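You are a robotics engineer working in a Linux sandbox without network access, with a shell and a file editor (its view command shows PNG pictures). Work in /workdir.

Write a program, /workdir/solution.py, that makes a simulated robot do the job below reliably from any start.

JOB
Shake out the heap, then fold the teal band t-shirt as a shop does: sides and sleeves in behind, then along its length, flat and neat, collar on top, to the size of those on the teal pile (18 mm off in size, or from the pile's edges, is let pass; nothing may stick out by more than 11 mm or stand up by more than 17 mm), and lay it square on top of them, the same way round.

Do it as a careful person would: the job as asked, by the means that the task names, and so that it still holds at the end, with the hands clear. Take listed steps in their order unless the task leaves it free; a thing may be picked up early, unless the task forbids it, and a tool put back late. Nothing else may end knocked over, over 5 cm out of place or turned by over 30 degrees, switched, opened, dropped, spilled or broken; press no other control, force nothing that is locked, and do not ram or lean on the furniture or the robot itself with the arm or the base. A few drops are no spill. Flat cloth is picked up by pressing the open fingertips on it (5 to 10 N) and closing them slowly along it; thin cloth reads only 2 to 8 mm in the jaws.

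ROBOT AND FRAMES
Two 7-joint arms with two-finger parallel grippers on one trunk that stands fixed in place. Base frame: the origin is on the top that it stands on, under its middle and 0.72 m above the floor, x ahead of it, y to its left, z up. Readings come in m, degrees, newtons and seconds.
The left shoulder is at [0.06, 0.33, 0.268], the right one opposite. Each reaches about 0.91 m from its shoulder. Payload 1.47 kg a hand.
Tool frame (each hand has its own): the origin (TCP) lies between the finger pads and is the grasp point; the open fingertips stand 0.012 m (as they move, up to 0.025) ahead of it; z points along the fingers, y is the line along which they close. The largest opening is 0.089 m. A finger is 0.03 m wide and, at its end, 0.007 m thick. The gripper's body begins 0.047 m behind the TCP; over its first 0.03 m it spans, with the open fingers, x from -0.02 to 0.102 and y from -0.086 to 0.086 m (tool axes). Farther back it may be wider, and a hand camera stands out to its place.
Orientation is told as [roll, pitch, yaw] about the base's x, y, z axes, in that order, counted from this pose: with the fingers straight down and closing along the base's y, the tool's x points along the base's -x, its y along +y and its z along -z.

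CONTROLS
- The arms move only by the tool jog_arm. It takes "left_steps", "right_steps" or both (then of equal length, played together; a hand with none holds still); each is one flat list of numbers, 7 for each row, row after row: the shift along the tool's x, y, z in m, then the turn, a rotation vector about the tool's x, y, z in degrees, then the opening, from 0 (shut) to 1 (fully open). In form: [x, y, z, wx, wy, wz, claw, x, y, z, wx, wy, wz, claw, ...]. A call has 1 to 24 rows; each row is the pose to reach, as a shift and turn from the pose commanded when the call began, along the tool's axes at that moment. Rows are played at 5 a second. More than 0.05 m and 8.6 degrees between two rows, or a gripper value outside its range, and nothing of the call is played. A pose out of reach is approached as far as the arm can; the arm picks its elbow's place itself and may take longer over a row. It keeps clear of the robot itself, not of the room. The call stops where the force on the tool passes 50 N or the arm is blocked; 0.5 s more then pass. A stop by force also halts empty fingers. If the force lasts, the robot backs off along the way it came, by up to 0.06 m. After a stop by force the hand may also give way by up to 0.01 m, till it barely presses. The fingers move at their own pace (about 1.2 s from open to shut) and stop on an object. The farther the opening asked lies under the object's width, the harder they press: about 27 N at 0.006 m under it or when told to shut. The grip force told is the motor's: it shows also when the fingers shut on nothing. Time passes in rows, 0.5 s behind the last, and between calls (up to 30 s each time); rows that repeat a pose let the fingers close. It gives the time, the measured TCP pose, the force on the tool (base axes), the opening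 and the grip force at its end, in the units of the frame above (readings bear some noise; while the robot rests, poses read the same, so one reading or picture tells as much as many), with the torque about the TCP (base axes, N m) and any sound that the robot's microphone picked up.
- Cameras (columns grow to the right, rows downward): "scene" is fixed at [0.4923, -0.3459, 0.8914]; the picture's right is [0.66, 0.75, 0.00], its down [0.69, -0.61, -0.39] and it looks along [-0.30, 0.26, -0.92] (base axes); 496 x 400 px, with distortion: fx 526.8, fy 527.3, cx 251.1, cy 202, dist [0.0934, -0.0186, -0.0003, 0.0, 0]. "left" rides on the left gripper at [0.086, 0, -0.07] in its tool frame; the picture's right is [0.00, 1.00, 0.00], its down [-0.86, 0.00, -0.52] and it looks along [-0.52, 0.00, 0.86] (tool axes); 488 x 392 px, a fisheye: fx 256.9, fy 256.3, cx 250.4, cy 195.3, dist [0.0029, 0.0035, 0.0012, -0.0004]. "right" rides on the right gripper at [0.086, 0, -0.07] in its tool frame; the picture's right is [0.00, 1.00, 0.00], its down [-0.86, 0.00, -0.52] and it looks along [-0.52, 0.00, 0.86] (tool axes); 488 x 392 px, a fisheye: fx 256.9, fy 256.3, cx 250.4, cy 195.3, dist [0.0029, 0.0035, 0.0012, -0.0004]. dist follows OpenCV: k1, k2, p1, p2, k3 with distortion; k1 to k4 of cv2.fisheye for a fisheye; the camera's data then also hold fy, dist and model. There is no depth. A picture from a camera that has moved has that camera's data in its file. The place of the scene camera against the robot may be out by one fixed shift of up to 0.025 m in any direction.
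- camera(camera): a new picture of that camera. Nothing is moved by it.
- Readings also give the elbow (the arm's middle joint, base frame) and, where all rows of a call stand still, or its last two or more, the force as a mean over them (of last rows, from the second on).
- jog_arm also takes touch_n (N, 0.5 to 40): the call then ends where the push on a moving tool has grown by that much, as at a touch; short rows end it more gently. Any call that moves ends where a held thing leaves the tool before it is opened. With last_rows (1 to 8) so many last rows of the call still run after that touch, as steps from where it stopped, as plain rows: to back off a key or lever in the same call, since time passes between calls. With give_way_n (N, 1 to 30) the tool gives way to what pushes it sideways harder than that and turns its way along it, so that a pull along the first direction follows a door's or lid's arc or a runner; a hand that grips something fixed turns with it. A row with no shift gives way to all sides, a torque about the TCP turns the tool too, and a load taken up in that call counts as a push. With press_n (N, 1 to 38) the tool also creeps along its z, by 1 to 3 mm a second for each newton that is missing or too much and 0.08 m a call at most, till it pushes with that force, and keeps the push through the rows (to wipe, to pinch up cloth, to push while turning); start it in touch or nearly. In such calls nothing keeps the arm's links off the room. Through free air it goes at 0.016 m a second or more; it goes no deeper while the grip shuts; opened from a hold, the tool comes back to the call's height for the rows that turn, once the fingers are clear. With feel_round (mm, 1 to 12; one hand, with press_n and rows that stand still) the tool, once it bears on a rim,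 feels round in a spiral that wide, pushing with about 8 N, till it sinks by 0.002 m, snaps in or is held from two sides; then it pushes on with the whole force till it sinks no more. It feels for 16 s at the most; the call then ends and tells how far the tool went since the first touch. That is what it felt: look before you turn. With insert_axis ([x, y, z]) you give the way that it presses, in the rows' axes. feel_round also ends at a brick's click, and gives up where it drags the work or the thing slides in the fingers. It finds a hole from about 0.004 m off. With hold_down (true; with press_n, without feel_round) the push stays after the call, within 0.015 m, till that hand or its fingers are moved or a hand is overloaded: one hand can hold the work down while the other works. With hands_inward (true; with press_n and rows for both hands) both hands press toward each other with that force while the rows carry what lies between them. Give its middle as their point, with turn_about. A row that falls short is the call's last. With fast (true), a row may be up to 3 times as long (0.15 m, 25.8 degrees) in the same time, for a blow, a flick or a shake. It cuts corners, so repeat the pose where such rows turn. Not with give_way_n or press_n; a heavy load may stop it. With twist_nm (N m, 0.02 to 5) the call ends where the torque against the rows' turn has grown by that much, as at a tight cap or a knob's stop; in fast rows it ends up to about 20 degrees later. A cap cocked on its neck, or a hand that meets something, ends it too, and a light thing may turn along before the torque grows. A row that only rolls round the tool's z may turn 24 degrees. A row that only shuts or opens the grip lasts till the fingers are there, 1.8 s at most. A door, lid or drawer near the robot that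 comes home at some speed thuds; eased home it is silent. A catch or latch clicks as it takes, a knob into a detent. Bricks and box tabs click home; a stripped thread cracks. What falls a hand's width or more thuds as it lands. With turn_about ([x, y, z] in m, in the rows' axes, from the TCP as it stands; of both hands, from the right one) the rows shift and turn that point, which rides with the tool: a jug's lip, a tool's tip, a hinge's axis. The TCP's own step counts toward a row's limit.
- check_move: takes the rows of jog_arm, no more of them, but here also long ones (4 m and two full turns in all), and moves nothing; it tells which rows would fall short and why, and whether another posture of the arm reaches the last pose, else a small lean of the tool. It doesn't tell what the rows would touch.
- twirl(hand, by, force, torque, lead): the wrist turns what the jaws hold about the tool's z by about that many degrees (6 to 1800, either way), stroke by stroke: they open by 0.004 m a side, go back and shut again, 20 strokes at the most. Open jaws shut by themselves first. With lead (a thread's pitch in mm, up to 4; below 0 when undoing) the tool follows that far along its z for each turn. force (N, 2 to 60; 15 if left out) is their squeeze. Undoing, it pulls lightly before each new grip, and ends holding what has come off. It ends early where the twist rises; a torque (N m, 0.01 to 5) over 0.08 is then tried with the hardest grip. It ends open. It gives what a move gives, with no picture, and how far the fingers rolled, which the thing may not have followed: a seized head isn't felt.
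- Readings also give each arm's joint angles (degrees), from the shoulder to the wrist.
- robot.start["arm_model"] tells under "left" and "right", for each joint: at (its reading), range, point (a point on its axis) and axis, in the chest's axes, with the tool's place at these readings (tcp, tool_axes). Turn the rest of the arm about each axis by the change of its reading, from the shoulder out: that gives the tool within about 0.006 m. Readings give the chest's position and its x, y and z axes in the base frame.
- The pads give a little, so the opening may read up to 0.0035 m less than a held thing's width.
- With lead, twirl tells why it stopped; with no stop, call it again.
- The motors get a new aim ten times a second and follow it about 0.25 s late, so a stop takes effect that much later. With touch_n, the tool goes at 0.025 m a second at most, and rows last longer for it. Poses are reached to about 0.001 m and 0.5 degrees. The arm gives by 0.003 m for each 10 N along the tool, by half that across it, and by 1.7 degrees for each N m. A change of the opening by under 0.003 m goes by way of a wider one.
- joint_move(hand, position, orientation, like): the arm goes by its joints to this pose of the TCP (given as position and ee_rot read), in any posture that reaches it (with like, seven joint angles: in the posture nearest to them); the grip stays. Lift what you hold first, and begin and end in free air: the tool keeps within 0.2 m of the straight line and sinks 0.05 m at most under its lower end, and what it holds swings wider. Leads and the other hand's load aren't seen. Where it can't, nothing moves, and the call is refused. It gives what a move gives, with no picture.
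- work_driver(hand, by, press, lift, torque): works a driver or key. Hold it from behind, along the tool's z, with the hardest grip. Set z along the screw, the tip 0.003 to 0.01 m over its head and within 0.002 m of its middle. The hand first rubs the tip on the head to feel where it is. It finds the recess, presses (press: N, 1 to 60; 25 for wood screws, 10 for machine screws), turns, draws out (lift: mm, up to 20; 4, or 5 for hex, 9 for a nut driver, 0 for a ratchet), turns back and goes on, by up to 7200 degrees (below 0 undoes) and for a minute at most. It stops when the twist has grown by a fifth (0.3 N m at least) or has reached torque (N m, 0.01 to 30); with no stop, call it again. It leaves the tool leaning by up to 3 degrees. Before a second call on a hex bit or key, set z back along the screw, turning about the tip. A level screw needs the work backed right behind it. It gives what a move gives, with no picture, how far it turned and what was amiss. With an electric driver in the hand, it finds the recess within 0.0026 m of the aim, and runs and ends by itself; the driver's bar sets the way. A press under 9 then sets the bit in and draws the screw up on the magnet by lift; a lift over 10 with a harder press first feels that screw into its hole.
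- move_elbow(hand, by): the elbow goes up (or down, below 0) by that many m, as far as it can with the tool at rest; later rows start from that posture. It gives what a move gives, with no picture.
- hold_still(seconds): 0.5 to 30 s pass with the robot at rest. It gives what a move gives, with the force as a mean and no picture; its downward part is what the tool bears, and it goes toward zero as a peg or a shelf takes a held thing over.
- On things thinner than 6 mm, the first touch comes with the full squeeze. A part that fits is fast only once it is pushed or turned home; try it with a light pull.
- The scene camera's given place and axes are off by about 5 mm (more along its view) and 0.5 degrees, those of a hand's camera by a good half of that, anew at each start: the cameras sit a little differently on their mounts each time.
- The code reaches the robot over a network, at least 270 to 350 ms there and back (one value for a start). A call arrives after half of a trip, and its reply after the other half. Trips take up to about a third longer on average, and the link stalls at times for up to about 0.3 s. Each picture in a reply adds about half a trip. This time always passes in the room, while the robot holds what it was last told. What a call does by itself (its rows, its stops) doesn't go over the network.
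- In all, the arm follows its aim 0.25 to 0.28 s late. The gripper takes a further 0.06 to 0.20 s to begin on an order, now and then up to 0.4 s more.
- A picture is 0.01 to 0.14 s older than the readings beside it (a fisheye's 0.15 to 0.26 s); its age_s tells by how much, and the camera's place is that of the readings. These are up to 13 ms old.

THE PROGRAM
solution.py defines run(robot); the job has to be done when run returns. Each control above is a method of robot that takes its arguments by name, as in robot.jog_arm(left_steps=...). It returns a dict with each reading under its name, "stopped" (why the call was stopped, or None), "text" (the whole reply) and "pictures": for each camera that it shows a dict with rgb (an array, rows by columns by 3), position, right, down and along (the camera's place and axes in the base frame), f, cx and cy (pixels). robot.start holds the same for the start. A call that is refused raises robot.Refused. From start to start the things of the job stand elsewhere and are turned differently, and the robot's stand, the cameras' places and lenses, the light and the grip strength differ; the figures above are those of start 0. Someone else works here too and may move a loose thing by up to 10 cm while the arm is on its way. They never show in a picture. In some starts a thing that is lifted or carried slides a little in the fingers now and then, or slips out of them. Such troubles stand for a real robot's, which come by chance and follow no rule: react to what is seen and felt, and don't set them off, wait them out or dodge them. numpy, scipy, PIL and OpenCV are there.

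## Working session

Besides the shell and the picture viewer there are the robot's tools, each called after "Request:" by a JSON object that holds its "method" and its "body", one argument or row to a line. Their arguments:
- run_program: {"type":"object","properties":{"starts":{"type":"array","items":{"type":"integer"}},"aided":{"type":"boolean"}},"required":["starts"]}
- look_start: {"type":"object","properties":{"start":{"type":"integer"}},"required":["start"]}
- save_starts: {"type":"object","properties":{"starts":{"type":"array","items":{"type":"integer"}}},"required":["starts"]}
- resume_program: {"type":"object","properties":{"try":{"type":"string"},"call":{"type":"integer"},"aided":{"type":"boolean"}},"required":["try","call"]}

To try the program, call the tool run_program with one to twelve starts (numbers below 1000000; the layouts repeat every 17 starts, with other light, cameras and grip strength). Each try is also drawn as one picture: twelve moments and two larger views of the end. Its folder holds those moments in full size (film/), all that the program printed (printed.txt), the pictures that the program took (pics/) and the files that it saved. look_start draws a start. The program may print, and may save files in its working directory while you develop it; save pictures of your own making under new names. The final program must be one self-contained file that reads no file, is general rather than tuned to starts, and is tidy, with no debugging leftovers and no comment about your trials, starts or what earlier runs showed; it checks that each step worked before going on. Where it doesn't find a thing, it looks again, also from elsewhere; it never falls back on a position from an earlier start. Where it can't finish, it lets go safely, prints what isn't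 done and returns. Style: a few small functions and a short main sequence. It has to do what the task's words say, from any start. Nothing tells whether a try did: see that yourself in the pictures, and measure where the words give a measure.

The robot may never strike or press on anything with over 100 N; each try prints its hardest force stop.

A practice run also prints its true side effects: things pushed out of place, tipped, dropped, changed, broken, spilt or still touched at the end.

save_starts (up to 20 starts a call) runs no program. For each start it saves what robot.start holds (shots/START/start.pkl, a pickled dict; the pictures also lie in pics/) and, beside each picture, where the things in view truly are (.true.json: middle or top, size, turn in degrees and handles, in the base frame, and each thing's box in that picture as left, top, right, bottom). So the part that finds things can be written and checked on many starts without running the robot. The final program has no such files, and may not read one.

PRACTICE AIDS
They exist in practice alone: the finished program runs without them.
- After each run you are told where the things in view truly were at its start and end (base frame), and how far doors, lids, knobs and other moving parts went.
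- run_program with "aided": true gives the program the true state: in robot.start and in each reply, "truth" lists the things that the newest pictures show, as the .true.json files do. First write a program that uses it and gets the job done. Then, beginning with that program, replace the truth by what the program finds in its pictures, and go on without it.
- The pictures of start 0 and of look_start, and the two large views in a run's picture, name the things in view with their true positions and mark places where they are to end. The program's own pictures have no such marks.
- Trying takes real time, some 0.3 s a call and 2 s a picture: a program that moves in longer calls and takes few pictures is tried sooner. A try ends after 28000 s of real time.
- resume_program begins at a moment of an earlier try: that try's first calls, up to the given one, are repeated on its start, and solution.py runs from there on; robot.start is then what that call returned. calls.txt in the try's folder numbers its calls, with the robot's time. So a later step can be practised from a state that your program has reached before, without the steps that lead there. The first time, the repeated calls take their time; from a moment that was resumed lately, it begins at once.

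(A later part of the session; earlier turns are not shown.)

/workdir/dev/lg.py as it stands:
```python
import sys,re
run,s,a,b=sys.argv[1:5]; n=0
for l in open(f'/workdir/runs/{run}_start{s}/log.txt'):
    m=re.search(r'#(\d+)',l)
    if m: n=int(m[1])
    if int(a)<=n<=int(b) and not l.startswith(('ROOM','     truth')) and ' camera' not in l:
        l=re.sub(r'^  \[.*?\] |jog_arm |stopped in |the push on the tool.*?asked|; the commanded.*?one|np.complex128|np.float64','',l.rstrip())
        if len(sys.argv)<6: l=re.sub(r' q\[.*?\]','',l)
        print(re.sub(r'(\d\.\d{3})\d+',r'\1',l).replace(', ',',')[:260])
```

View /workdir/view/a.png

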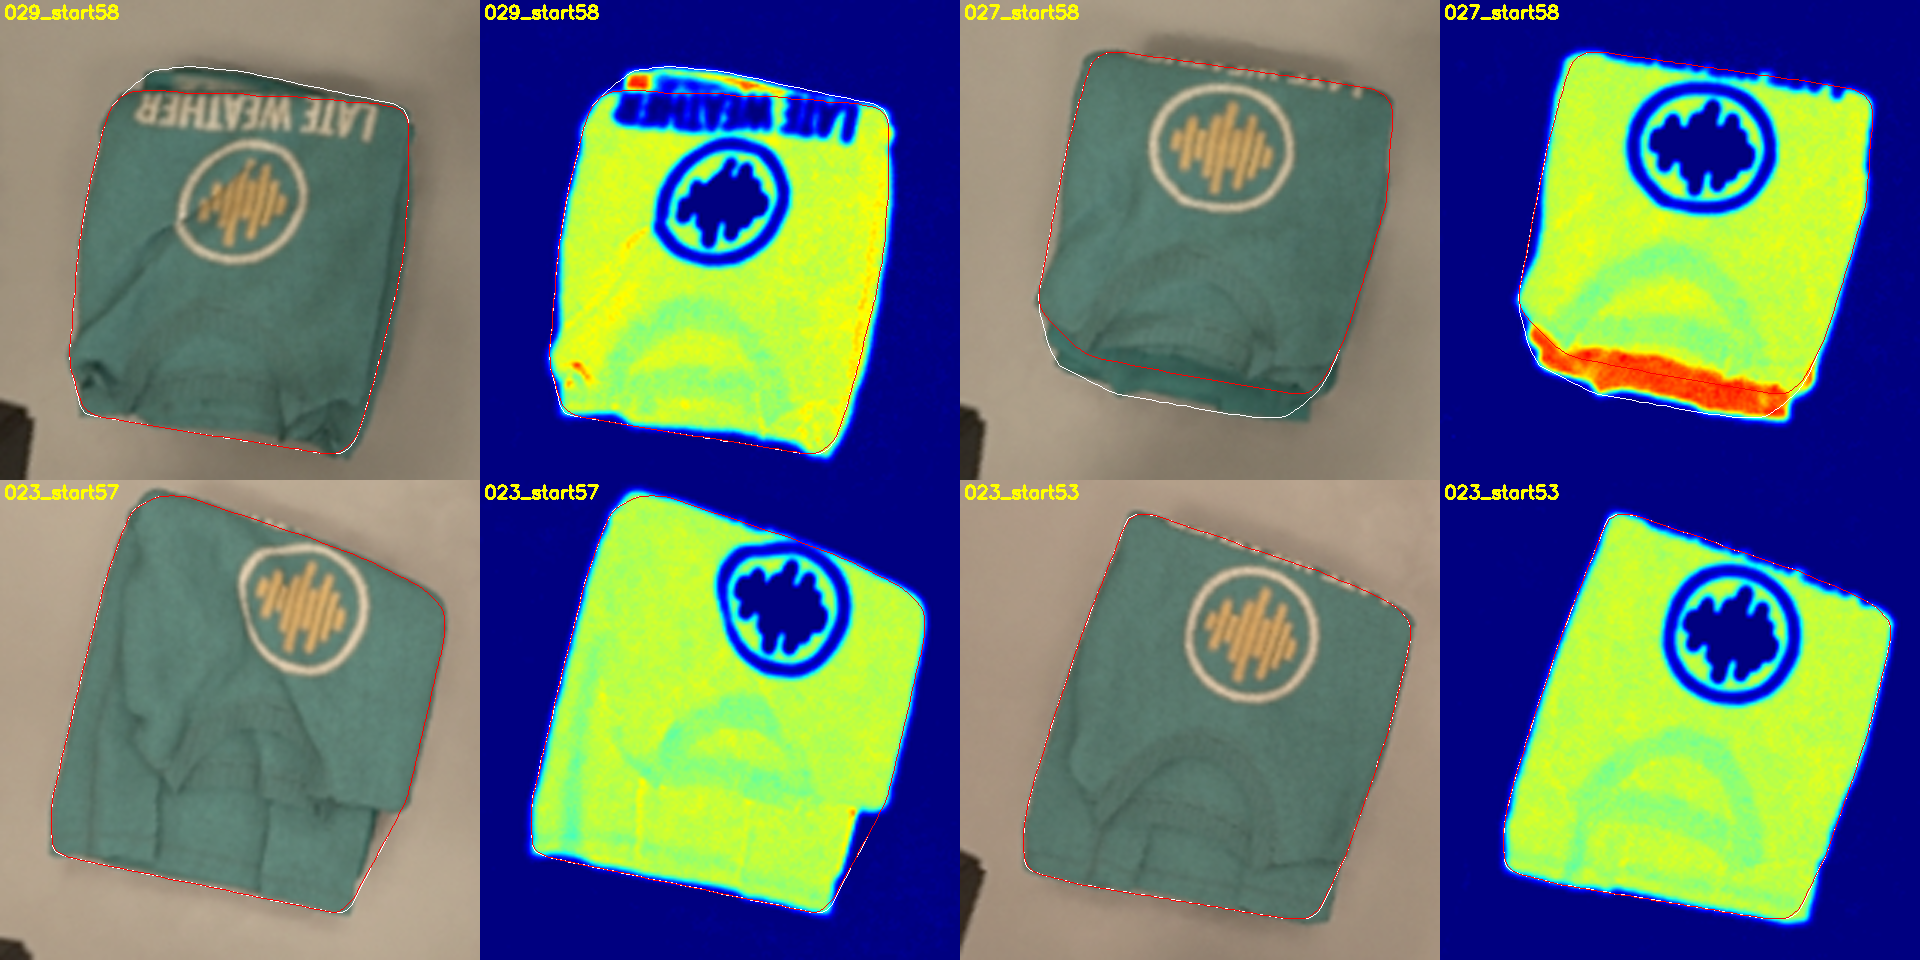

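Request:
{"method": "resume_program", "body": {
  "try": "023_start58",
  "call": 102,
  "aided": true
}}

```text
start 58: the program ran to its end; ended at 424 s after 56 calls; force stops 0; side effects: none; picture: runs/030_start58/film.png
truly, at the start (base frame, m): teal band t-shirt middle [0.576, -0.214, 0.035], its own corners (two of the hem, then the upper outer ends) [[0.497, -0.199, 0.002], [0.575, -0.191, 0.001], [0.579, -0.314, 0.001], [0.526, -0.134, 0.003]], the middle of its top edge [0.661, -0.279, 0.002], 17% lying open; folded teal t-shirt middle [0.455, 0.291, 0.031], turned 80.0 degrees; folded teal t-shirt middle [0.457, 0.294, 0.01], turned 78.0 degrees
truly, at the end (base frame, m): teal band t-shirt middle [0.457, 0.301, 0.054], its own corners (two of the hem, then the upper outer ends) [[0.333, 0.269, 0.048], [0.349, 0.338, 0.052], [0.441, 0.251, 0.046], [0.45, 0.36, 0.062]], the middle of its top edge [0.35, 0.314, 0.053], 26% lying open; folded teal t-shirt middle [0.454, 0.291, 0.031], turned 80.0 degrees; folded teal t-shirt middle [0.457, 0.294, 0.01], turned 78.0 degrees
```

```bash
cd /workdir; export OMP_NUM_THREADS=1 OPENBLAS_NUM_THREADS=1; python dev/lg.py 030 58 0 99 | tail -60; H=1 python dev/top.py 030; wc -l src/*.py
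```

```text
t=313.6 #1 5   L [0.334,0.126,0.295] F[-0.9,-0.1,-0.5] w89.0 R [0.281,-0.264,0.294] F[0.6,0.2,-0.6] w88.8
t=315.9 #2 joint_move    L [0.295,0.329,0.424] F[0.3,-0.3,-0.7] w89.0
t=320.1 #3 joint_move    R [0.364,-0.172,0.504] F[0.2,0.4,0.3] w88.8
t=321.2 #4 1   L [0.295,0.329,0.424] F[1.0,-0.4,0.7] w89.0 R [0.365,-0.172,0.502] F[-0.4,-0.5,0.5] w88.8
STRIP {'centre': (0.326-0.111j),'axis': (-0.130+0.991j),'length': 0.480,'width': 0.198} beyond 0.005 fill 0.984 False [197,199,198,197,196,194,191]
  spots [(0.379+0.138j),(0.204+0.118j)]
t=325.0 #6 joint_move    R [0.212,0.060,0.164] F[-0.1,-0.2,0.4] w88.8
t=327.1 #7 joint_move    L [0.387,0.080,0.164] F[0.3,0.3,0.2] w89.0
t=329.2 #8 6   L [0.381,0.129,0.025] F[0.1,-0.3,0.9] w54.7 R [0.206,0.109,0.025] F[-1.1,0.4,1.1] w54.6
t=333.3 #9 11   L [0.382,0.128,0.027] F[-1.6,-0.6,5.9] w4.1 R [0.207,0.110,0.027] F[0.8,-0.6,6.5] w5.3
t=337.4 #11 10   L [0.384,0.137,0.275] F[-0.7,-0.2,0.4] w4.0 R [0.202,0.110,0.272] F[-0.2,0.1,-1.3] w5.0
t=340.2 #13 3   L [0.399,0.041,0.260] F[-0.6,-1.0,-0.5] w4.0 R [0.219,0.012,0.258] F[0.7,0.2,1.1] w5.0
  spots [(0.408-0.155j),(0.233-0.17j)]
t=343.4 #16 2   L [0.383,0.066,0.216] F[-0.9,-0.5,0.3] w4.0 R [0.203,0.039,0.214] F[0.5,-0.3,-0.2] w5.0
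t=347.4 #18 12   L [0.408,-0.126,0.037] F[-0.8,0.1,1.1] w4.0 R [0.230,-0.144,0.038] F[-0.2,1.2,2.2] w5.0
t=350.6 #20 6   L [0.434,-0.164,0.097] F[-0.4,-0.2,0.3] w36.0 R [0.215,-0.187,0.097] F[0.6,0.4,0.7] w35.0
t=353.2 #22 5   L [0.431,-0.155,0.294] F[0.4,1.1,-0.5] w36.0 R [0.210,-0.179,0.294] F[-0.3,0.0,0.4] w35.0
t=355.8 #23 joint_move    L [0.295,0.330,0.424] F[-1.0,0.2,0.1] w36.0
t=358.0 #24 joint_move    R [0.284,-0.089,0.354] F[0.6,-0.7,-0.3] w35.0
t=359.6 #25 1   L [0.295,0.329,0.424] F[-0.6,-0.1,0.0] w88.8 R [0.283,-0.089,0.354] F[0.0,0.4,-0.5] w88.4
PACKET {'centre': (0.307-0.058j),'axis': (-0.095+0.995j),'length': 0.244,'width': 0.212} beyond 0.001 fill 0.975 False [202,208,210,212,214,215,211]
t=362.5 #27 3   L [0.418,0.293,0.423] F[0.0,0.2,-0.1] w88.8
  pile {'centre': (0.460+0.291j),'axis': (0.987-0.156j),'length': 0.239,'width': 0.21,'print': (0.012-0.004j)}
  spots [(0.406-0.154j),(0.231-0.174j)]
t=364.8 #29 joint_move    R [0.228,-0.111,0.166] F[0.1,-0.3,0.2] w88.4
t=367.8 #30 joint_move    L [0.400,-0.092,0.166] F[-0.6,0.5,1.2] w88.8
t=371.0 #31 6   L [0.405,-0.141,0.026] F[0.6,-0.4,1.2] w63.8 R [0.232,-0.160,0.028] F[0.0,0.0,2.6] w63.9
t=374.9 #32 11   L [0.404,-0.141,0.029] F[-2.8,1.5,9.0] w9.3 R [0.234,-0.155,0.031] F[-0.8,-0.2,12.0] w6.5
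t=377.4 #34 5   L [0.398,-0.092,0.124] F[-1.5,-0.3,0.8] w8.3 R [0.223,-0.113,0.124] F[-0.6,-0.5,-1.2] w6.2
t=380.8 #36 6   L [0.394,0.038,0.258] F[-0.7,-1.4,0.1] w8.3 R [0.219,0.019,0.258] F[1.1,0.4,-1.0] w6.2
t=386.6 #39 18   L [0.612,0.355,0.320] F[-0.8,0.5,-0.5] w7.8 R [0.577,0.178,0.315] F[0.1,1.5,-1.4] w6.2
t=388.5 #41 2   L [0.611,0.356,0.276] F[0.2,-0.6,-0.6] w7.8 R [0.578,0.179,0.274] F[-0.7,0.4,-1.1] w6.2
t=392.3 #43 12   L [0.384,0.392,0.079] F[1.4,-0.9,2.6] w7.9 R [0.355,0.219,0.078] F[0.3,-0.2,1.9] w6.2
t=395.6 #45 6   L [0.347,0.418,0.138] F[-0.7,-0.5,0.2] w36.1 R [0.312,0.205,0.137] F[-0.5,0.2,0.6] w35.4
t=399.5 #47 8   L [0.355,0.416,0.293] F[-0.2,0.3,0.0] w36.1 R [0.359,-0.107,0.293] F[0.6,0.5,-0.1] w35.4
t=402.6 #48 11   L [0.424,0.294,0.343] F[0.3,-1.1,0.0] w88.4
PAT
t=409.0 #50 24   L [0.561,0.344,0.120] F[0.6,-0.3,-0.3] w39.9
t=414.6 #51 24   L [0.484,0.217,0.120] F[-0.3,-0.1,0.1] w39.9
t=418.7 #52 16   L [0.366,0.237,0.119] F[-0.3,0.8,-0.8] w39.9
t=421.2 #53 8   L [0.435,0.357,0.344] F[0.0,0.7,-0.3] w88.7
t=423.5 #55 4   L [0.414,0.230,0.342] F[0.6,0.0,0.8] w88.7
STACK {'centre': (0.448+0.3j),'axis': (0.995-0.095j),'length': 0.227,'width': 0.205} beyond 0.001 fill 0.969 (0.009+0.008j) [202,204,206,207,207,203,192]
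SETBACK the shirt does not lie square on the pile
  154 src/a_arms.py
  207 src/b_see.py
  455 src/c_act.py
   35 src/d_main.py
    3 src/y_var.py
   87 src/z_debug.py
  941 total
```

```bash
cd /workdir; cat src/a_arms.py src/d_main.py
```

```text
"""Shake out a heaped t-shirt, fold it as a shop does and lay it on the pile.

Points and directions on the table are complex numbers: x + iy in the base frame.
"""
from contextlib import suppress
from itertools import combinations, count, product
from types import SimpleNamespace

import cv2
import numpy as np
from scipy import ndimage
from scipy.spatial.transform import Rotation as Rot

HANDS = ("left", "right")
SIDE = {"left": 1, "right": -1}
SHOULDER = {hand: 0.06 + 0.33j * SIDE[hand] for hand in HANDS}
UP = np.array([0.0, 0.0, 1.0])
REACH = 0.81                      # from a shoulder to the farthest place where cloth can be pinched
TIP = 0.0245                      # the nearly shut fingertips, ahead of the TCP
WIDTH, LENGTH, PILE_TOP = 0.21, 0.239, 0.041
LEEWAY, STICK_OUT = 0.017, 0.011
STRIP = 0.199                     # between the side creases; the layers widen it again
FOLD = 0.111                      # from the shirt's middle to where a side is pinched for its crease
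HOLD = 0.088                      # from the strip's middle to each hand that holds one of its ends
H_THICK, H_LOSS, H_SHORT, H_LEAN = 0.003, 0.16, 0.034, 20
P_THICK, P_START, P_END, P_HANG, P_LEAN = 0.006, -0.02, 0.036, 0.21, 20
BULGE, STROKE, P_BITE = 0.08, 0.04, 0.022
LAST_ATTEMPT, LAST_SPREAD = 800, 1100     # seconds after which these are not begun any more


class Setback(Exception):
    """A step did not work; the shirt has to be put down and looked at again."""


# ---------------------------------------------------------------- moving

def unit(z):
    return z / abs(z)


def xyz(p, z=0.0):
    return np.array([p.real, p.imag, z])


def upright(heading):
    """The tool with its fingers straight down and its camera toward heading."""
    return Rot.from_euler("xz", [np.pi, np.angle(heading)])


def pose(hand, p, z, heading=None, lean=0j, claw=None):
    """The fingertips at p and height z. They lean by lean (degrees), and to or from the shoulder as the reach asks."""
    out = unit(p - SHOULDER[hand])
    tilts = lean + np.array(sorted(range(-35, 66), key=abs)) * out
    turns = Rot.from_rotvec(xyz(-1j) * tilts.real[:, None] + xyz(1) * tilts.imag[:, None], degrees=True)
    wrist = xyz(p - SHOULDER[hand], z - 0.268) + turns.apply((0.247 + TIP) * UP - 0.076 * xyz(out))
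    far = np.linalg.norm(wrist, axis=1)
    turn = turns[int(np.max([far - 0.633, 0.17 - far, 0.11 - wrist @ xyz(out), 0 * far], axis=0).argmin())]
    twist = 0 if heading is None else np.clip(np.angle(heading / out), -2.88, 2.88)
    return xyz(p, z) + TIP * turn.apply(UP), turn * upright(out * np.exp(1j * twist)), claw


class Arms:
    """Keeps the commanded poses and turns goals in the base frame into rows."""

    def __init__(self, robot):
        self.robot, self.now = robot, dict(robot.start)
        self.pos, self.rot, self.claw = {}, {}, {}
        for hand in HANDS:
            self.sync(hand)
            self.claw[hand] = 0.0 if self.now[hand + "_grasp_force"] > 5 else 1.0

    def sync(self, hand):
        push = self.now[hand + "_wrist_force"][2]
        self.pos[hand] = np.array(self.now[hand + "_position"]) - UP * 0.0003 * push * (push > 2)
        self.rot[hand] = Rot.from_euler("xyz", self.now[hand + "_ee_rot"], degrees=True) * upright(-1)

    def tips(self, hand):
        return self.pos[hand] + self.rot[hand].apply(TIP * UP)

    def at(self, hand):
        return complex(*self.tips(hand)[:2])

    def heading(self, hand):
        return unit(complex(*self.rot[hand].apply([1, 0, 0])[:2]))

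    def raised(self, hand, z=0.27):
        return pose(hand, self.at(hand), z, self.heading(hand)) if self.tips(hand)[2] < z else ()

    def holds(self, hand):
        return self.claw[hand] == 0 and self.now[hand + "_grip_width"] > 0.001

    def call(self, control, **arguments):
        try:
            self.now.update(getattr(self.robot, control)(**arguments))
        except self.robot.Refused as why:
            raise Setback(str(why)) from None

    def play(self, rows, **options):
        """rows: for each hand, a (position, rotation, claw) for each row."""
        for first in range(0, len(next(iter(rows.values()))), 24):
            part = {hand: poses[first:first + 24] for hand, poses in rows.items()}
            steps = {}
            for hand, poses in part.items():
                back = self.rot[hand].inv()
                steps[hand + "_steps"] = [float(v) for p, r, claw in poses for v in
                                          (*back.apply(p - self.pos[hand]), *(back * r).as_rotvec(degrees=True), claw)]
            self.call("jog_arm", **steps, **options)
            stopped = self.now["stopped"]
            for hand, poses in part.items():
                self.pos[hand], self.rot[hand], self.claw[hand] = poses[-1]
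                short = np.linalg.norm(self.pos[hand] - self.now[hand + "_position"])
                if stopped or "press_n" in options or short > 0.008:
                    self.sync(hand)
                if short > 0.03 and not options:
                    stopped = stopped or f"the {hand} hand fell short"
            if stopped and "touch_n" in options and "as was asked" in stopped:
                return
            if stopped:
                raise Setback(stopped)

    def go(self, goals, step=0.045, **options):
        """goals: for each hand, a list of (position, rotation, claw); what is None or left out stays."""
        rows = {hand: [(self.pos[hand], self.rot[hand], self.claw[hand])] for hand in goals}
        for k in range(max(map(len, goals.values()))):
            legs = {}
            for hand, way in goals.items():
                old = rows[hand][-1]
                goal = (*(way[k] if k < len(way) else ()), None, None, None)
                p, r, claw = (o if g is None else g for g, o in zip(goal, old))
                legs[hand] = old, p - old[0], (old[1].inv() * r).as_rotvec(), claw
            n = max(int(np.ceil(max(np.linalg.norm(shift) / step, np.linalg.norm(spin) / 0.145, 1)))
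                    for _, shift, spin, _ in legs.values())
            for hand, (old, shift, spin, claw) in legs.items():
                rows[hand] += [(old[0] + shift * t, old[1] * Rot.from_rotvec(spin * t), claw) for t in np.arange(1, n + 1) / n]
        self.play({hand: poses[1:] for hand, poses in rows.items()}, **options)

    def swing(self, hand, goal):
        """Goes by the joints, into the posture with the elbow up."""
        out = complex(*goal[0][:2]) - SHOULDER[hand]
        azimuth, twist = (SIDE[hand] * np.angle([out, complex(*goal[1].apply([1, 0, 0])[:2]) / out], deg=True)).tolist()
        self.call("joint_move", hand=hand, position=goal[0].tolist(), like=[-azimuth, 0, 0, 90, 0, 70, twist],
                  orientation=(goal[1] * upright(-1).inv()).as_euler("xyz", degrees=True).tolist())
        self.sync(hand)

    def approach(self, goals):
        """As go, but one hand after the other goes to its first goal by the joints, so that the arms keep their posture."""
        for hand, way in goals.items():
            with suppress(Setback):
                self.swing(hand, way[0])
        self.go(goals)

    def picture(self, camera):
        return self.robot.camera(camera=camera)["pictures"][camera]



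# ---------------------------------------------------------------- the job

def attempt(arms, room, afresh):
    if afresh:
        shake_out(arms, room)
    axis = fold_sides(arms, room)
    lay_on_pile(fold_length(arms, room, axis), room)
    try:
        pat_flat(arms, room.pile)
        check_stack(arms, room.pile)
    except Setback:
        if arms.now["time"] < LAST_ATTEMPT:
            take_back(arms, room)
        raise


def run(robot):
    arms = Arms(robot)
    try:
        room = survey(arms)
    except Setback as why:
        print(f"Not done, the shirt was not touched: {why}.")
        return
    for number in count():
        try:
            attempt(arms, room, afresh=number % 2 == 0)
            return
        except Setback as why:
            late = arms.now["time"] > LAST_ATTEMPT
            put_down(arms, room)
            if late:
                print(f"Not done, the shirt is not neatly on the pile: {why}.")
                return
```

View /workdir/view/a.png

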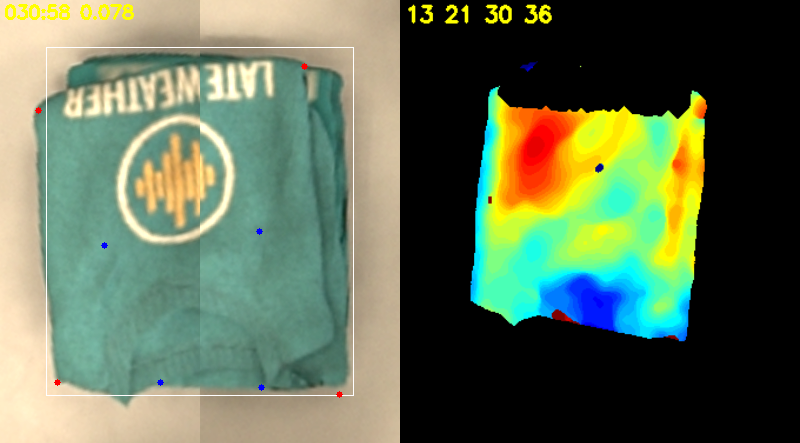

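```bash
cd /workdir; cat src/b_see.py src/y_var.py src/z_debug.py
```

```text
# ---------------------------------------------------------------- seeing

CELL, CORNER = 0.002, 0.85 + 0.65j
GRID = CORNER - CELL * (np.arange(450)[:, None] + 1j * np.arange(660))

# The flat shirt, from the middle of its neck: real toward the hem, imaginary across.
NECK, SLEEVE, HEM = 0.055j, 0.118 + 0.27j, 0.48 + 0.174j
TOP_EDGE = np.array([0.018 - 0.094j, 0.008 - 0.07j, -NECK, 0.011 - 0.03j, 0.015, 0.011 + 0.03j, NECK,
                     0.008 + 0.07j, 0.045 + 0.165j, SLEEVE, 0.19 + 0.226j])
NOTCH = np.r_[TOP_EDGE[:8], TOP_EDGE[0].conjugate()]
HEM_CORNER = np.array([HEM - 0.12, HEM, HEM - 0.12j])


def from_above(pic, z):
    """The fisheye picture laid on GRID at height z."""
    rays = np.dstack([GRID.real, GRID.imag, np.full(GRID.shape, z)]) - pic["position"]
    x, y, depth = (rays @ pic[axis] for axis in ("right", "down", "along"))
    r = np.hypot(x, y) + 1e-12
    t = np.arctan2(r, depth)
    scale = t * np.polyval([*pic["dist"][3::-1], 1], t * t) / r
    return cv2.remap(pic["rgb"], (x * scale * pic["f"] + pic["cx"]).astype("f4"),
                     (y * scale * pic["fy"] + pic["cy"]).astype("f4"), cv2.INTER_LINEAR)


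def greenness(pic, z):
    """Green against red, counted from the table's: about 0.56 on the shirt, 0.8 on the pile; nan where unseen."""
    rgb = from_above(pic, z)
    red, green, _ = np.moveaxis(np.log(cv2.GaussianBlur(rgb, (0, 0), 0.7) + 4.0), -1, 0)
    seen = ndimage.binary_erosion(rgb.any(axis=2), iterations=2)
    near = seen & (abs(GRID.real - 0.33) < 0.18) & (abs(GRID.imag) < 0.4)
    bright = near & (red >= np.percentile(red[near], 75))
    return np.where(seen, green - red - np.median((green - red)[bright]), np.nan)


def largest(mask):
    labels, count = ndimage.label(mask)
    return labels == 1 + np.bincount(labels.ravel(), minlength=2)[1:].argmax() if count else mask


def hull(mask):
    filled = np.zeros(mask.shape, "u1")
    if mask.any():
        cv2.fillConvexPoly(filled, cv2.convexHull(cv2.findNonZero(mask.astype("u1"))), 1)
    return filled > 0


def pile_patch(green):
    """The cells where the pile shows."""
    shirt = ndimage.binary_opening((green > 0.35) & (green < 0.66), iterations=6)
    return hull(largest(ndimage.binary_opening(green > 0.7, iterations=3))) & ~shirt


def inside(mask, p):
    cell = (CORNER - np.asarray(p)) / CELL
    return mask[np.clip(np.rint(cell.real).astype(int), 0, mask.shape[0] - 1),
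                np.clip(np.rint(cell.imag).astype(int), 0, mask.shape[1] - 1)]


def resample(line):
    way = np.r_[0, np.cumsum(abs(np.diff(line)))]
    return np.interp(np.arange(0, way[-1], 0.004), way, line)


def outline(mask):
    """The edge of the mask, clockwise."""
    col, row = max(cv2.findContours(mask.astype("u1"), cv2.RETR_EXTERNAL, cv2.CHAIN_APPROX_NONE)[0], key=len)[:, 0].T
    edge = ndimage.gaussian_filter1d(GRID[row, col], 1.5, mode="wrap")
    if (edge.conj() * np.roll(edge, -1)).imag.sum() > 0:
        edge = edge[::-1]
    return resample(np.r_[edge, edge[0]])


def cloth(green, within, folded=False):
    """The largest teal thing: its mask, outline, area, and the places where its print shows."""
    teal = within & (green > 0.2) & ndimage.binary_dilation(green > 0.35, iterations=2)
    mask = ndimage.binary_closing(teal, iterations=2) | teal
    mask = largest(ndimage.binary_opening(ndimage.binary_fill_holes(mask), iterations=1))
    if folded:
        mask = hull(mask)
    if mask.sum() * CELL ** 2 < 0.005:
        return None
    ink = ndimage.binary_erosion(mask, iterations=4) & ~teal
    return SimpleNamespace(mask=mask, edge=outline(mask), area=mask.sum() * CELL ** 2, ink=GRID[ink],
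                           face_up=ink.sum() * CELL ** 2 > 0.0008)


def rectangle(thing, long_side=None):
    """The rectangle round a thing: centre, axis (toward its print's side), length and width."""
    axes = np.exp(1j * np.radians(np.arange(0, 90, 0.5)))
    local = thing.edge[None] / axes[:, None]
    axis = axes[(np.ptp(local.real, axis=1) * np.ptp(local.imag, axis=1)).argmin()]
    toward = thing.ink.mean() - thing.edge.mean() if long_side is None else long_side
    axis = max(axis * 1j ** np.arange(4), key=lambda a: (toward / a).real)
    local = thing.edge / axis
    (near, far), (right, left) = np.percentile(local.real, [3, 95]), np.percentile(local.imag, [7, 93])
    return SimpleNamespace(centre=axis * complex(near + far, right + left) / 2, axis=axis, length=far - near, width=left - right)


def print_place(thing, box):
    """Where the print begins below the collar, in the box's axes."""
    local = (thing.ink - box.centre) / box.axis
    return complex(np.percentile(local.real, 10), np.median(local.imag))


def beyond(box, p):
    """How far p lies outside the box; below 0 inside it."""
    local = (p - box.centre) / box.axis
    return np.maximum(abs(local.real) - box.length / 2, abs(local.imag) - box.width / 2)


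def match(edge, pattern, far):
    """Lays the pattern on the edge from each of its points, as far as the table goes: misfit, origin and axis of each."""
    pattern = resample(pattern)
    runs = edge[(np.arange(len(edge))[:, None] + np.arange(len(pattern))) % len(edge)]
    weights = np.cumprod(runs.real < far - 0.005, axis=1) + 1e-6

    def mean(values):
        return (weights * values).sum(axis=1, keepdims=True) / weights.sum(axis=1, keepdims=True)
    middles, shapes = mean(runs), pattern - mean(pattern)
    axes = unit(mean((runs - middles) * shapes.conj()))
    misfit = np.sqrt(mean(abs(runs - middles - axes * shapes) ** 2))[:, 0] + 0.02 * (1 - weights.mean(axis=1)) ** 2
    return misfit, (middles - axes * mean(pattern))[:, 0], axes[:, 0]


def fit_side(shirt, sign, far):
    """Where the neck, sleeve and hem corner of one side of the flat shirt fit the outline best, and at what cost."""
    def mirror(p):
        return p if sign > 0 else np.conj(p)
    (whole, *_), (notch, *_), (top, necks, top_axes), (low, origins, low_axes) = (
        match(shirt.edge[::sign], mirror(pattern), far) for pattern in (TOP_EDGE, NOTCH, TOP_EDGE[:-2], HEM_CORNER))
    hems = origins + low_axes * mirror(HEM)
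    gap = abs(hems - (necks + top_axes * mirror(HEM))[:, None])
    body = mirror((np.linspace(0.08, 0.3, 5)[:, None] + 1j * np.linspace(0, 0.14, 4)).ravel())
    bare = 1 - inside(shirt.mask, necks[:, None] + top_axes[:, None] * body).mean(axis=1)
    cost = (whole + 2 * notch + 0.02 * bare)[:, None] + 0.25 * low + 0.04 * gap + 0.004 * abs(np.angle(low_axes / top_axes[:, None]))
    i, j = np.unravel_index(cost.argmin(), cost.shape)
    i, j = (min((k + np.arange(-n, n + 1)) % len(low), key=misfit.__getitem__) for k, misfit, n in ((i, top, 4), (j, low, 8)))
    axis = unit((hems[j] - necks[i]) / mirror(HEM))
    return SimpleNamespace(
        cost=cost.min(), sign=sign, axis=axis, out=axis * 1j * sign, neck=necks[i], top_axis=top_axes[i],
        hem=hems[j], low_axis=low_axes[j], square=low[j] < 0.008,
        flat=top[i] < 0.004 and low[j] < 0.005 and abs(abs(hems[j] - necks[i]) - abs(HEM)) < 0.02,
        hem_left=is_left(hems[j], hems[j] - 0.43 * axis) and abs(hems[j] - SHOULDER["left"]) < REACH + 0.06)


def find_side(shirt, far):
    """The side that shows best; rather the far one, and rather one whose hem is for the left hand."""
    return min((fit_side(shirt, sign, far) for sign in (1, -1)), key=lambda s: s.cost - 0.004 * (s.out.real + s.hem_left))


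def on_top_edge(side, p):
    """Where a point of the flat shirt's upper part lies."""
    return side.neck + side.top_axis * complex(p.real, p.imag * side.sign)


def is_left(p, q):
    """Whether the left hand can take p and the right hand q without the arms crossing."""
    return sum(SIDE[hand] * (abs(p - shoulder) - abs(q - shoulder)) for hand, shoulder in SHOULDER.items()) < 0.06


def first_crease(shirt, side):
    """The line of the other side's fold, if that lies straight and where it belongs: a point and its direction."""
    local = (shirt.edge - side.neck) / side.axis
    along, across = local.real, local.imag * side.sign
    part = (across < -0.06) & (along > 0.07) & (along < HEM.real - 0.035)
    if part.sum() < 60:
        return None
    line = np.polyfit(along[part], across[part], 1)
    off = np.polyval(line, along) - across
    if abs(np.polyval(line, [0.04, HEM.real]) + STRIP / 2).max() > 0.014 or off.max() > 0.012 or off[part].min() < -0.012:
        return None
    return side.neck + side.out * line[1], unit(side.axis + side.out * line[0])


def entry(shirt, p, way, depth):
    """The point that lies depth inside the cloth's edge, on the line through p along way."""
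    line = p + way * np.arange(-0.06, 0.1, 0.001)
    return line[inside(shirt.mask, line).argmax()] + way * depth


def hold_spot(room, shirt, hand, p, across):
    """The free place on the table nearest to p where both fingertips, closing along across, stand on cloth."""
    free = (GRID.real < room.far - 0.02) & (GRID.imag > room.right + 0.04) & (beyond(room.pile, GRID) > 0.03)
    places = GRID[shirt.mask & free & (abs(GRID - SHOULDER[hand]) < REACH)]
    if not len(places):
        raise Setback("the shirt lies out of reach")
    tips = across * np.array([0.026 + 0.006j, 0.026 - 0.006j, -0.026 + 0.006j, -0.026 - 0.006j, 0.012j, -0.012j])
    off = (~inside(shirt.mask, places[:, None] + tips)).sum(axis=1)
    return places[(abs(places - p) + 0.012 * off).argmin()]


def corner_pair(shirt, held):
    """Two corners of the outline with the cloth on one side of them, other than the two held last.

    A pair on the right tends to bring the neck to the right; after a short hold, which is one by the hem, a pair on the left.
    """
    edge, places = outline(hull(shirt.mask)), GRID[shirt.mask][::10]
    turn = -np.angle((np.roll(edge, -10) - edge) / (edge - np.roll(edge, 10)))
    peaks = np.flatnonzero((turn == ndimage.maximum_filter1d(turn, 21, mode="wrap")) & (turn > 0.7))
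    leftward, scores = 1 if abs(held[0] - held[1]) < 0.35 else -1, {}
    for i, j in combinations(sorted(peaks, key=lambda k: leftward * edge[k].real), 2):
        p, q = edge[i], edge[j]
        share = (((places - p) / (q - p)).imag > 0).mean()
        if 0.26 < abs(p - q) < 0.57 and not all(min(abs(p - old), abs(q - old)) < 0.1 for old in held):
            scores[p, q] = min(turn[i], 1.7) + min(turn[j], 1.7) - 6 * min(share, 1 - share) + 2 * leftward * (p + q).imag
    return max(scores, key=scores.get, default=None)


LAST_ATTEMPT, LAST_SPREAD = 300, 460


# ---- development only
import os, re, time as _time
LOG = open("log.txt", "a") if "runs" in os.getcwd() else None
START = int(re.findall(r"start(\d+)", os.getcwd())[-1]) if "start" in os.getcwd() else int(os.environ.get("START", 0))
T0 = _time.time()
np.set_printoptions(precision=4, suppress=True)


def brief(x):
    if isinstance(x, SimpleNamespace):
        return {k: brief(v) for k, v in vars(x).items() if k not in ("mask", "edge", "ink")}
    return np.round(x, 4).tolist() if isinstance(x, (float, complex, np.ndarray, np.generic)) and not isinstance(x, np.bool_) else x


def say(*a):
    print(*map(brief, a), file=LOG, flush=True)


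def hook(name, before=None, after=None):
    f = globals()[name]
    def g(*a, **k):
        if before: before(*a, **k)
        r = f(*a, **k)
        if after: after(r, *a, **k)
        return r
    globals()[name] = g


def _neat(thing, axis, length, width, what):
    box = rectangle(thing, axis)
    local = (thing.edge - box.centre) / box.axis
    say(what.upper().split()[-1].replace("PILE", "STACK"), box, "beyond %.4f fill %.3f" % (beyond(box, thing.edge).max(), thing.area / box.length / box.width), thing.face_up and print_place(thing, box),
        [round(1000 * np.ptp(local.imag[abs(local.real - u * box.length) < 0.01])) for u in np.linspace(-0.42, 0.45, 7)])


def _crease(r, shirt, side):
    local = (shirt.edge - side.neck) / side.axis
    along, across = local.real, local.imag * side.sign
    part = (across < -0.06) & (along > 0.07) & (along < HEM.real - 0.035)
    if part.sum() >= 60:
        line = np.polyfit(along[part], across[part], 1); off = np.polyval(line, along) - across
        say("  crease", np.polyval(line, [0.04, HEM.real]) + STRIP / 2, off.max(), off[part].min())


hook("survey", after=lambda r, *a: say("ROOM far=%.4f right=%.4f middle=%.4f" % (r.far, r.right, r.middle), r.pile))
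hook("find_side", after=lambda r, shirt, far: say("SEEN area %.3f up %s" % (shirt.area, shirt.face_up), r))
hook("first_crease", after=_crease)
hook("find_pile", after=lambda r, *a: say("  pile", r))
hook("neat_box", _neat)
hook("lay_by_corners", lambda arms, room, shirt, c: say("CORNERS", np.array(c)))
hook("shake_out", lambda arms, room, by_end=False: say("ENDSHAKE" if by_end else "SHAKE"))
for _n, _t in (("lay_by_side", "SIDE"), ("fold_second_side", "FOLD"), ("take_back", "TAKEBACK"), ("pat_flat", "PAT")):
    hook(_n, lambda *a, _t=_t: say(_t))
hook("check_stack", after=lambda *a: say("DONE"))
_init = Setback.__init__
Setback.__init__ = lambda self, *a: (say("SETBACK", *a), _init(self, *a))[1]


class Logged:
    def __init__(self, robot):
        self.r, self.start, self.Refused, self.n = robot, robot.start, robot.Refused, 0

    def __getattr__(self, name):
        def call(**k):
            r = getattr(self.r, name)(**k)
            self.n += 1
            hands = [h for h in HANDS if h + "_steps" in k or k.get("hand") == h]
            opts = {a: b for a, b in k.items() if "steps" not in a and name != "joint_move"}
            notes = [l for l in r.get("text", "").split("\n") if re.search("reach|thud|short", l)]
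            say("  [%4.0f] t=%.1f #%d %s %s" % (_time.time() - T0, r.get("time", -1), self.n, name, len(k[hands[0] + "_steps"]) // 7 if name == "jog_arm" else ""), opts or "",
                (r.get("stopped") or "").split(";")[0].replace("the force on the tool changed by as much as was asked", "touch"),
                *["%s %s F%s w%.1f q%s" % (h[0].upper(), r[h + "_position"], r[h + "_wrist_force"], 1000 * r[h + "_grip_width"], np.round(r[h + "_joint angles"]).astype(int).tolist()) for h in hands], *notes)
            if name == "camera":
                for o in r.get("truth") or []:
                    if "band" in o["name"]:
                        say("     truth", {a: b for a, b in o.items() if a not in ("name", "box")})
            return r
        return call


_run = run


def run(robot):
    _run(Logged(robot))
```

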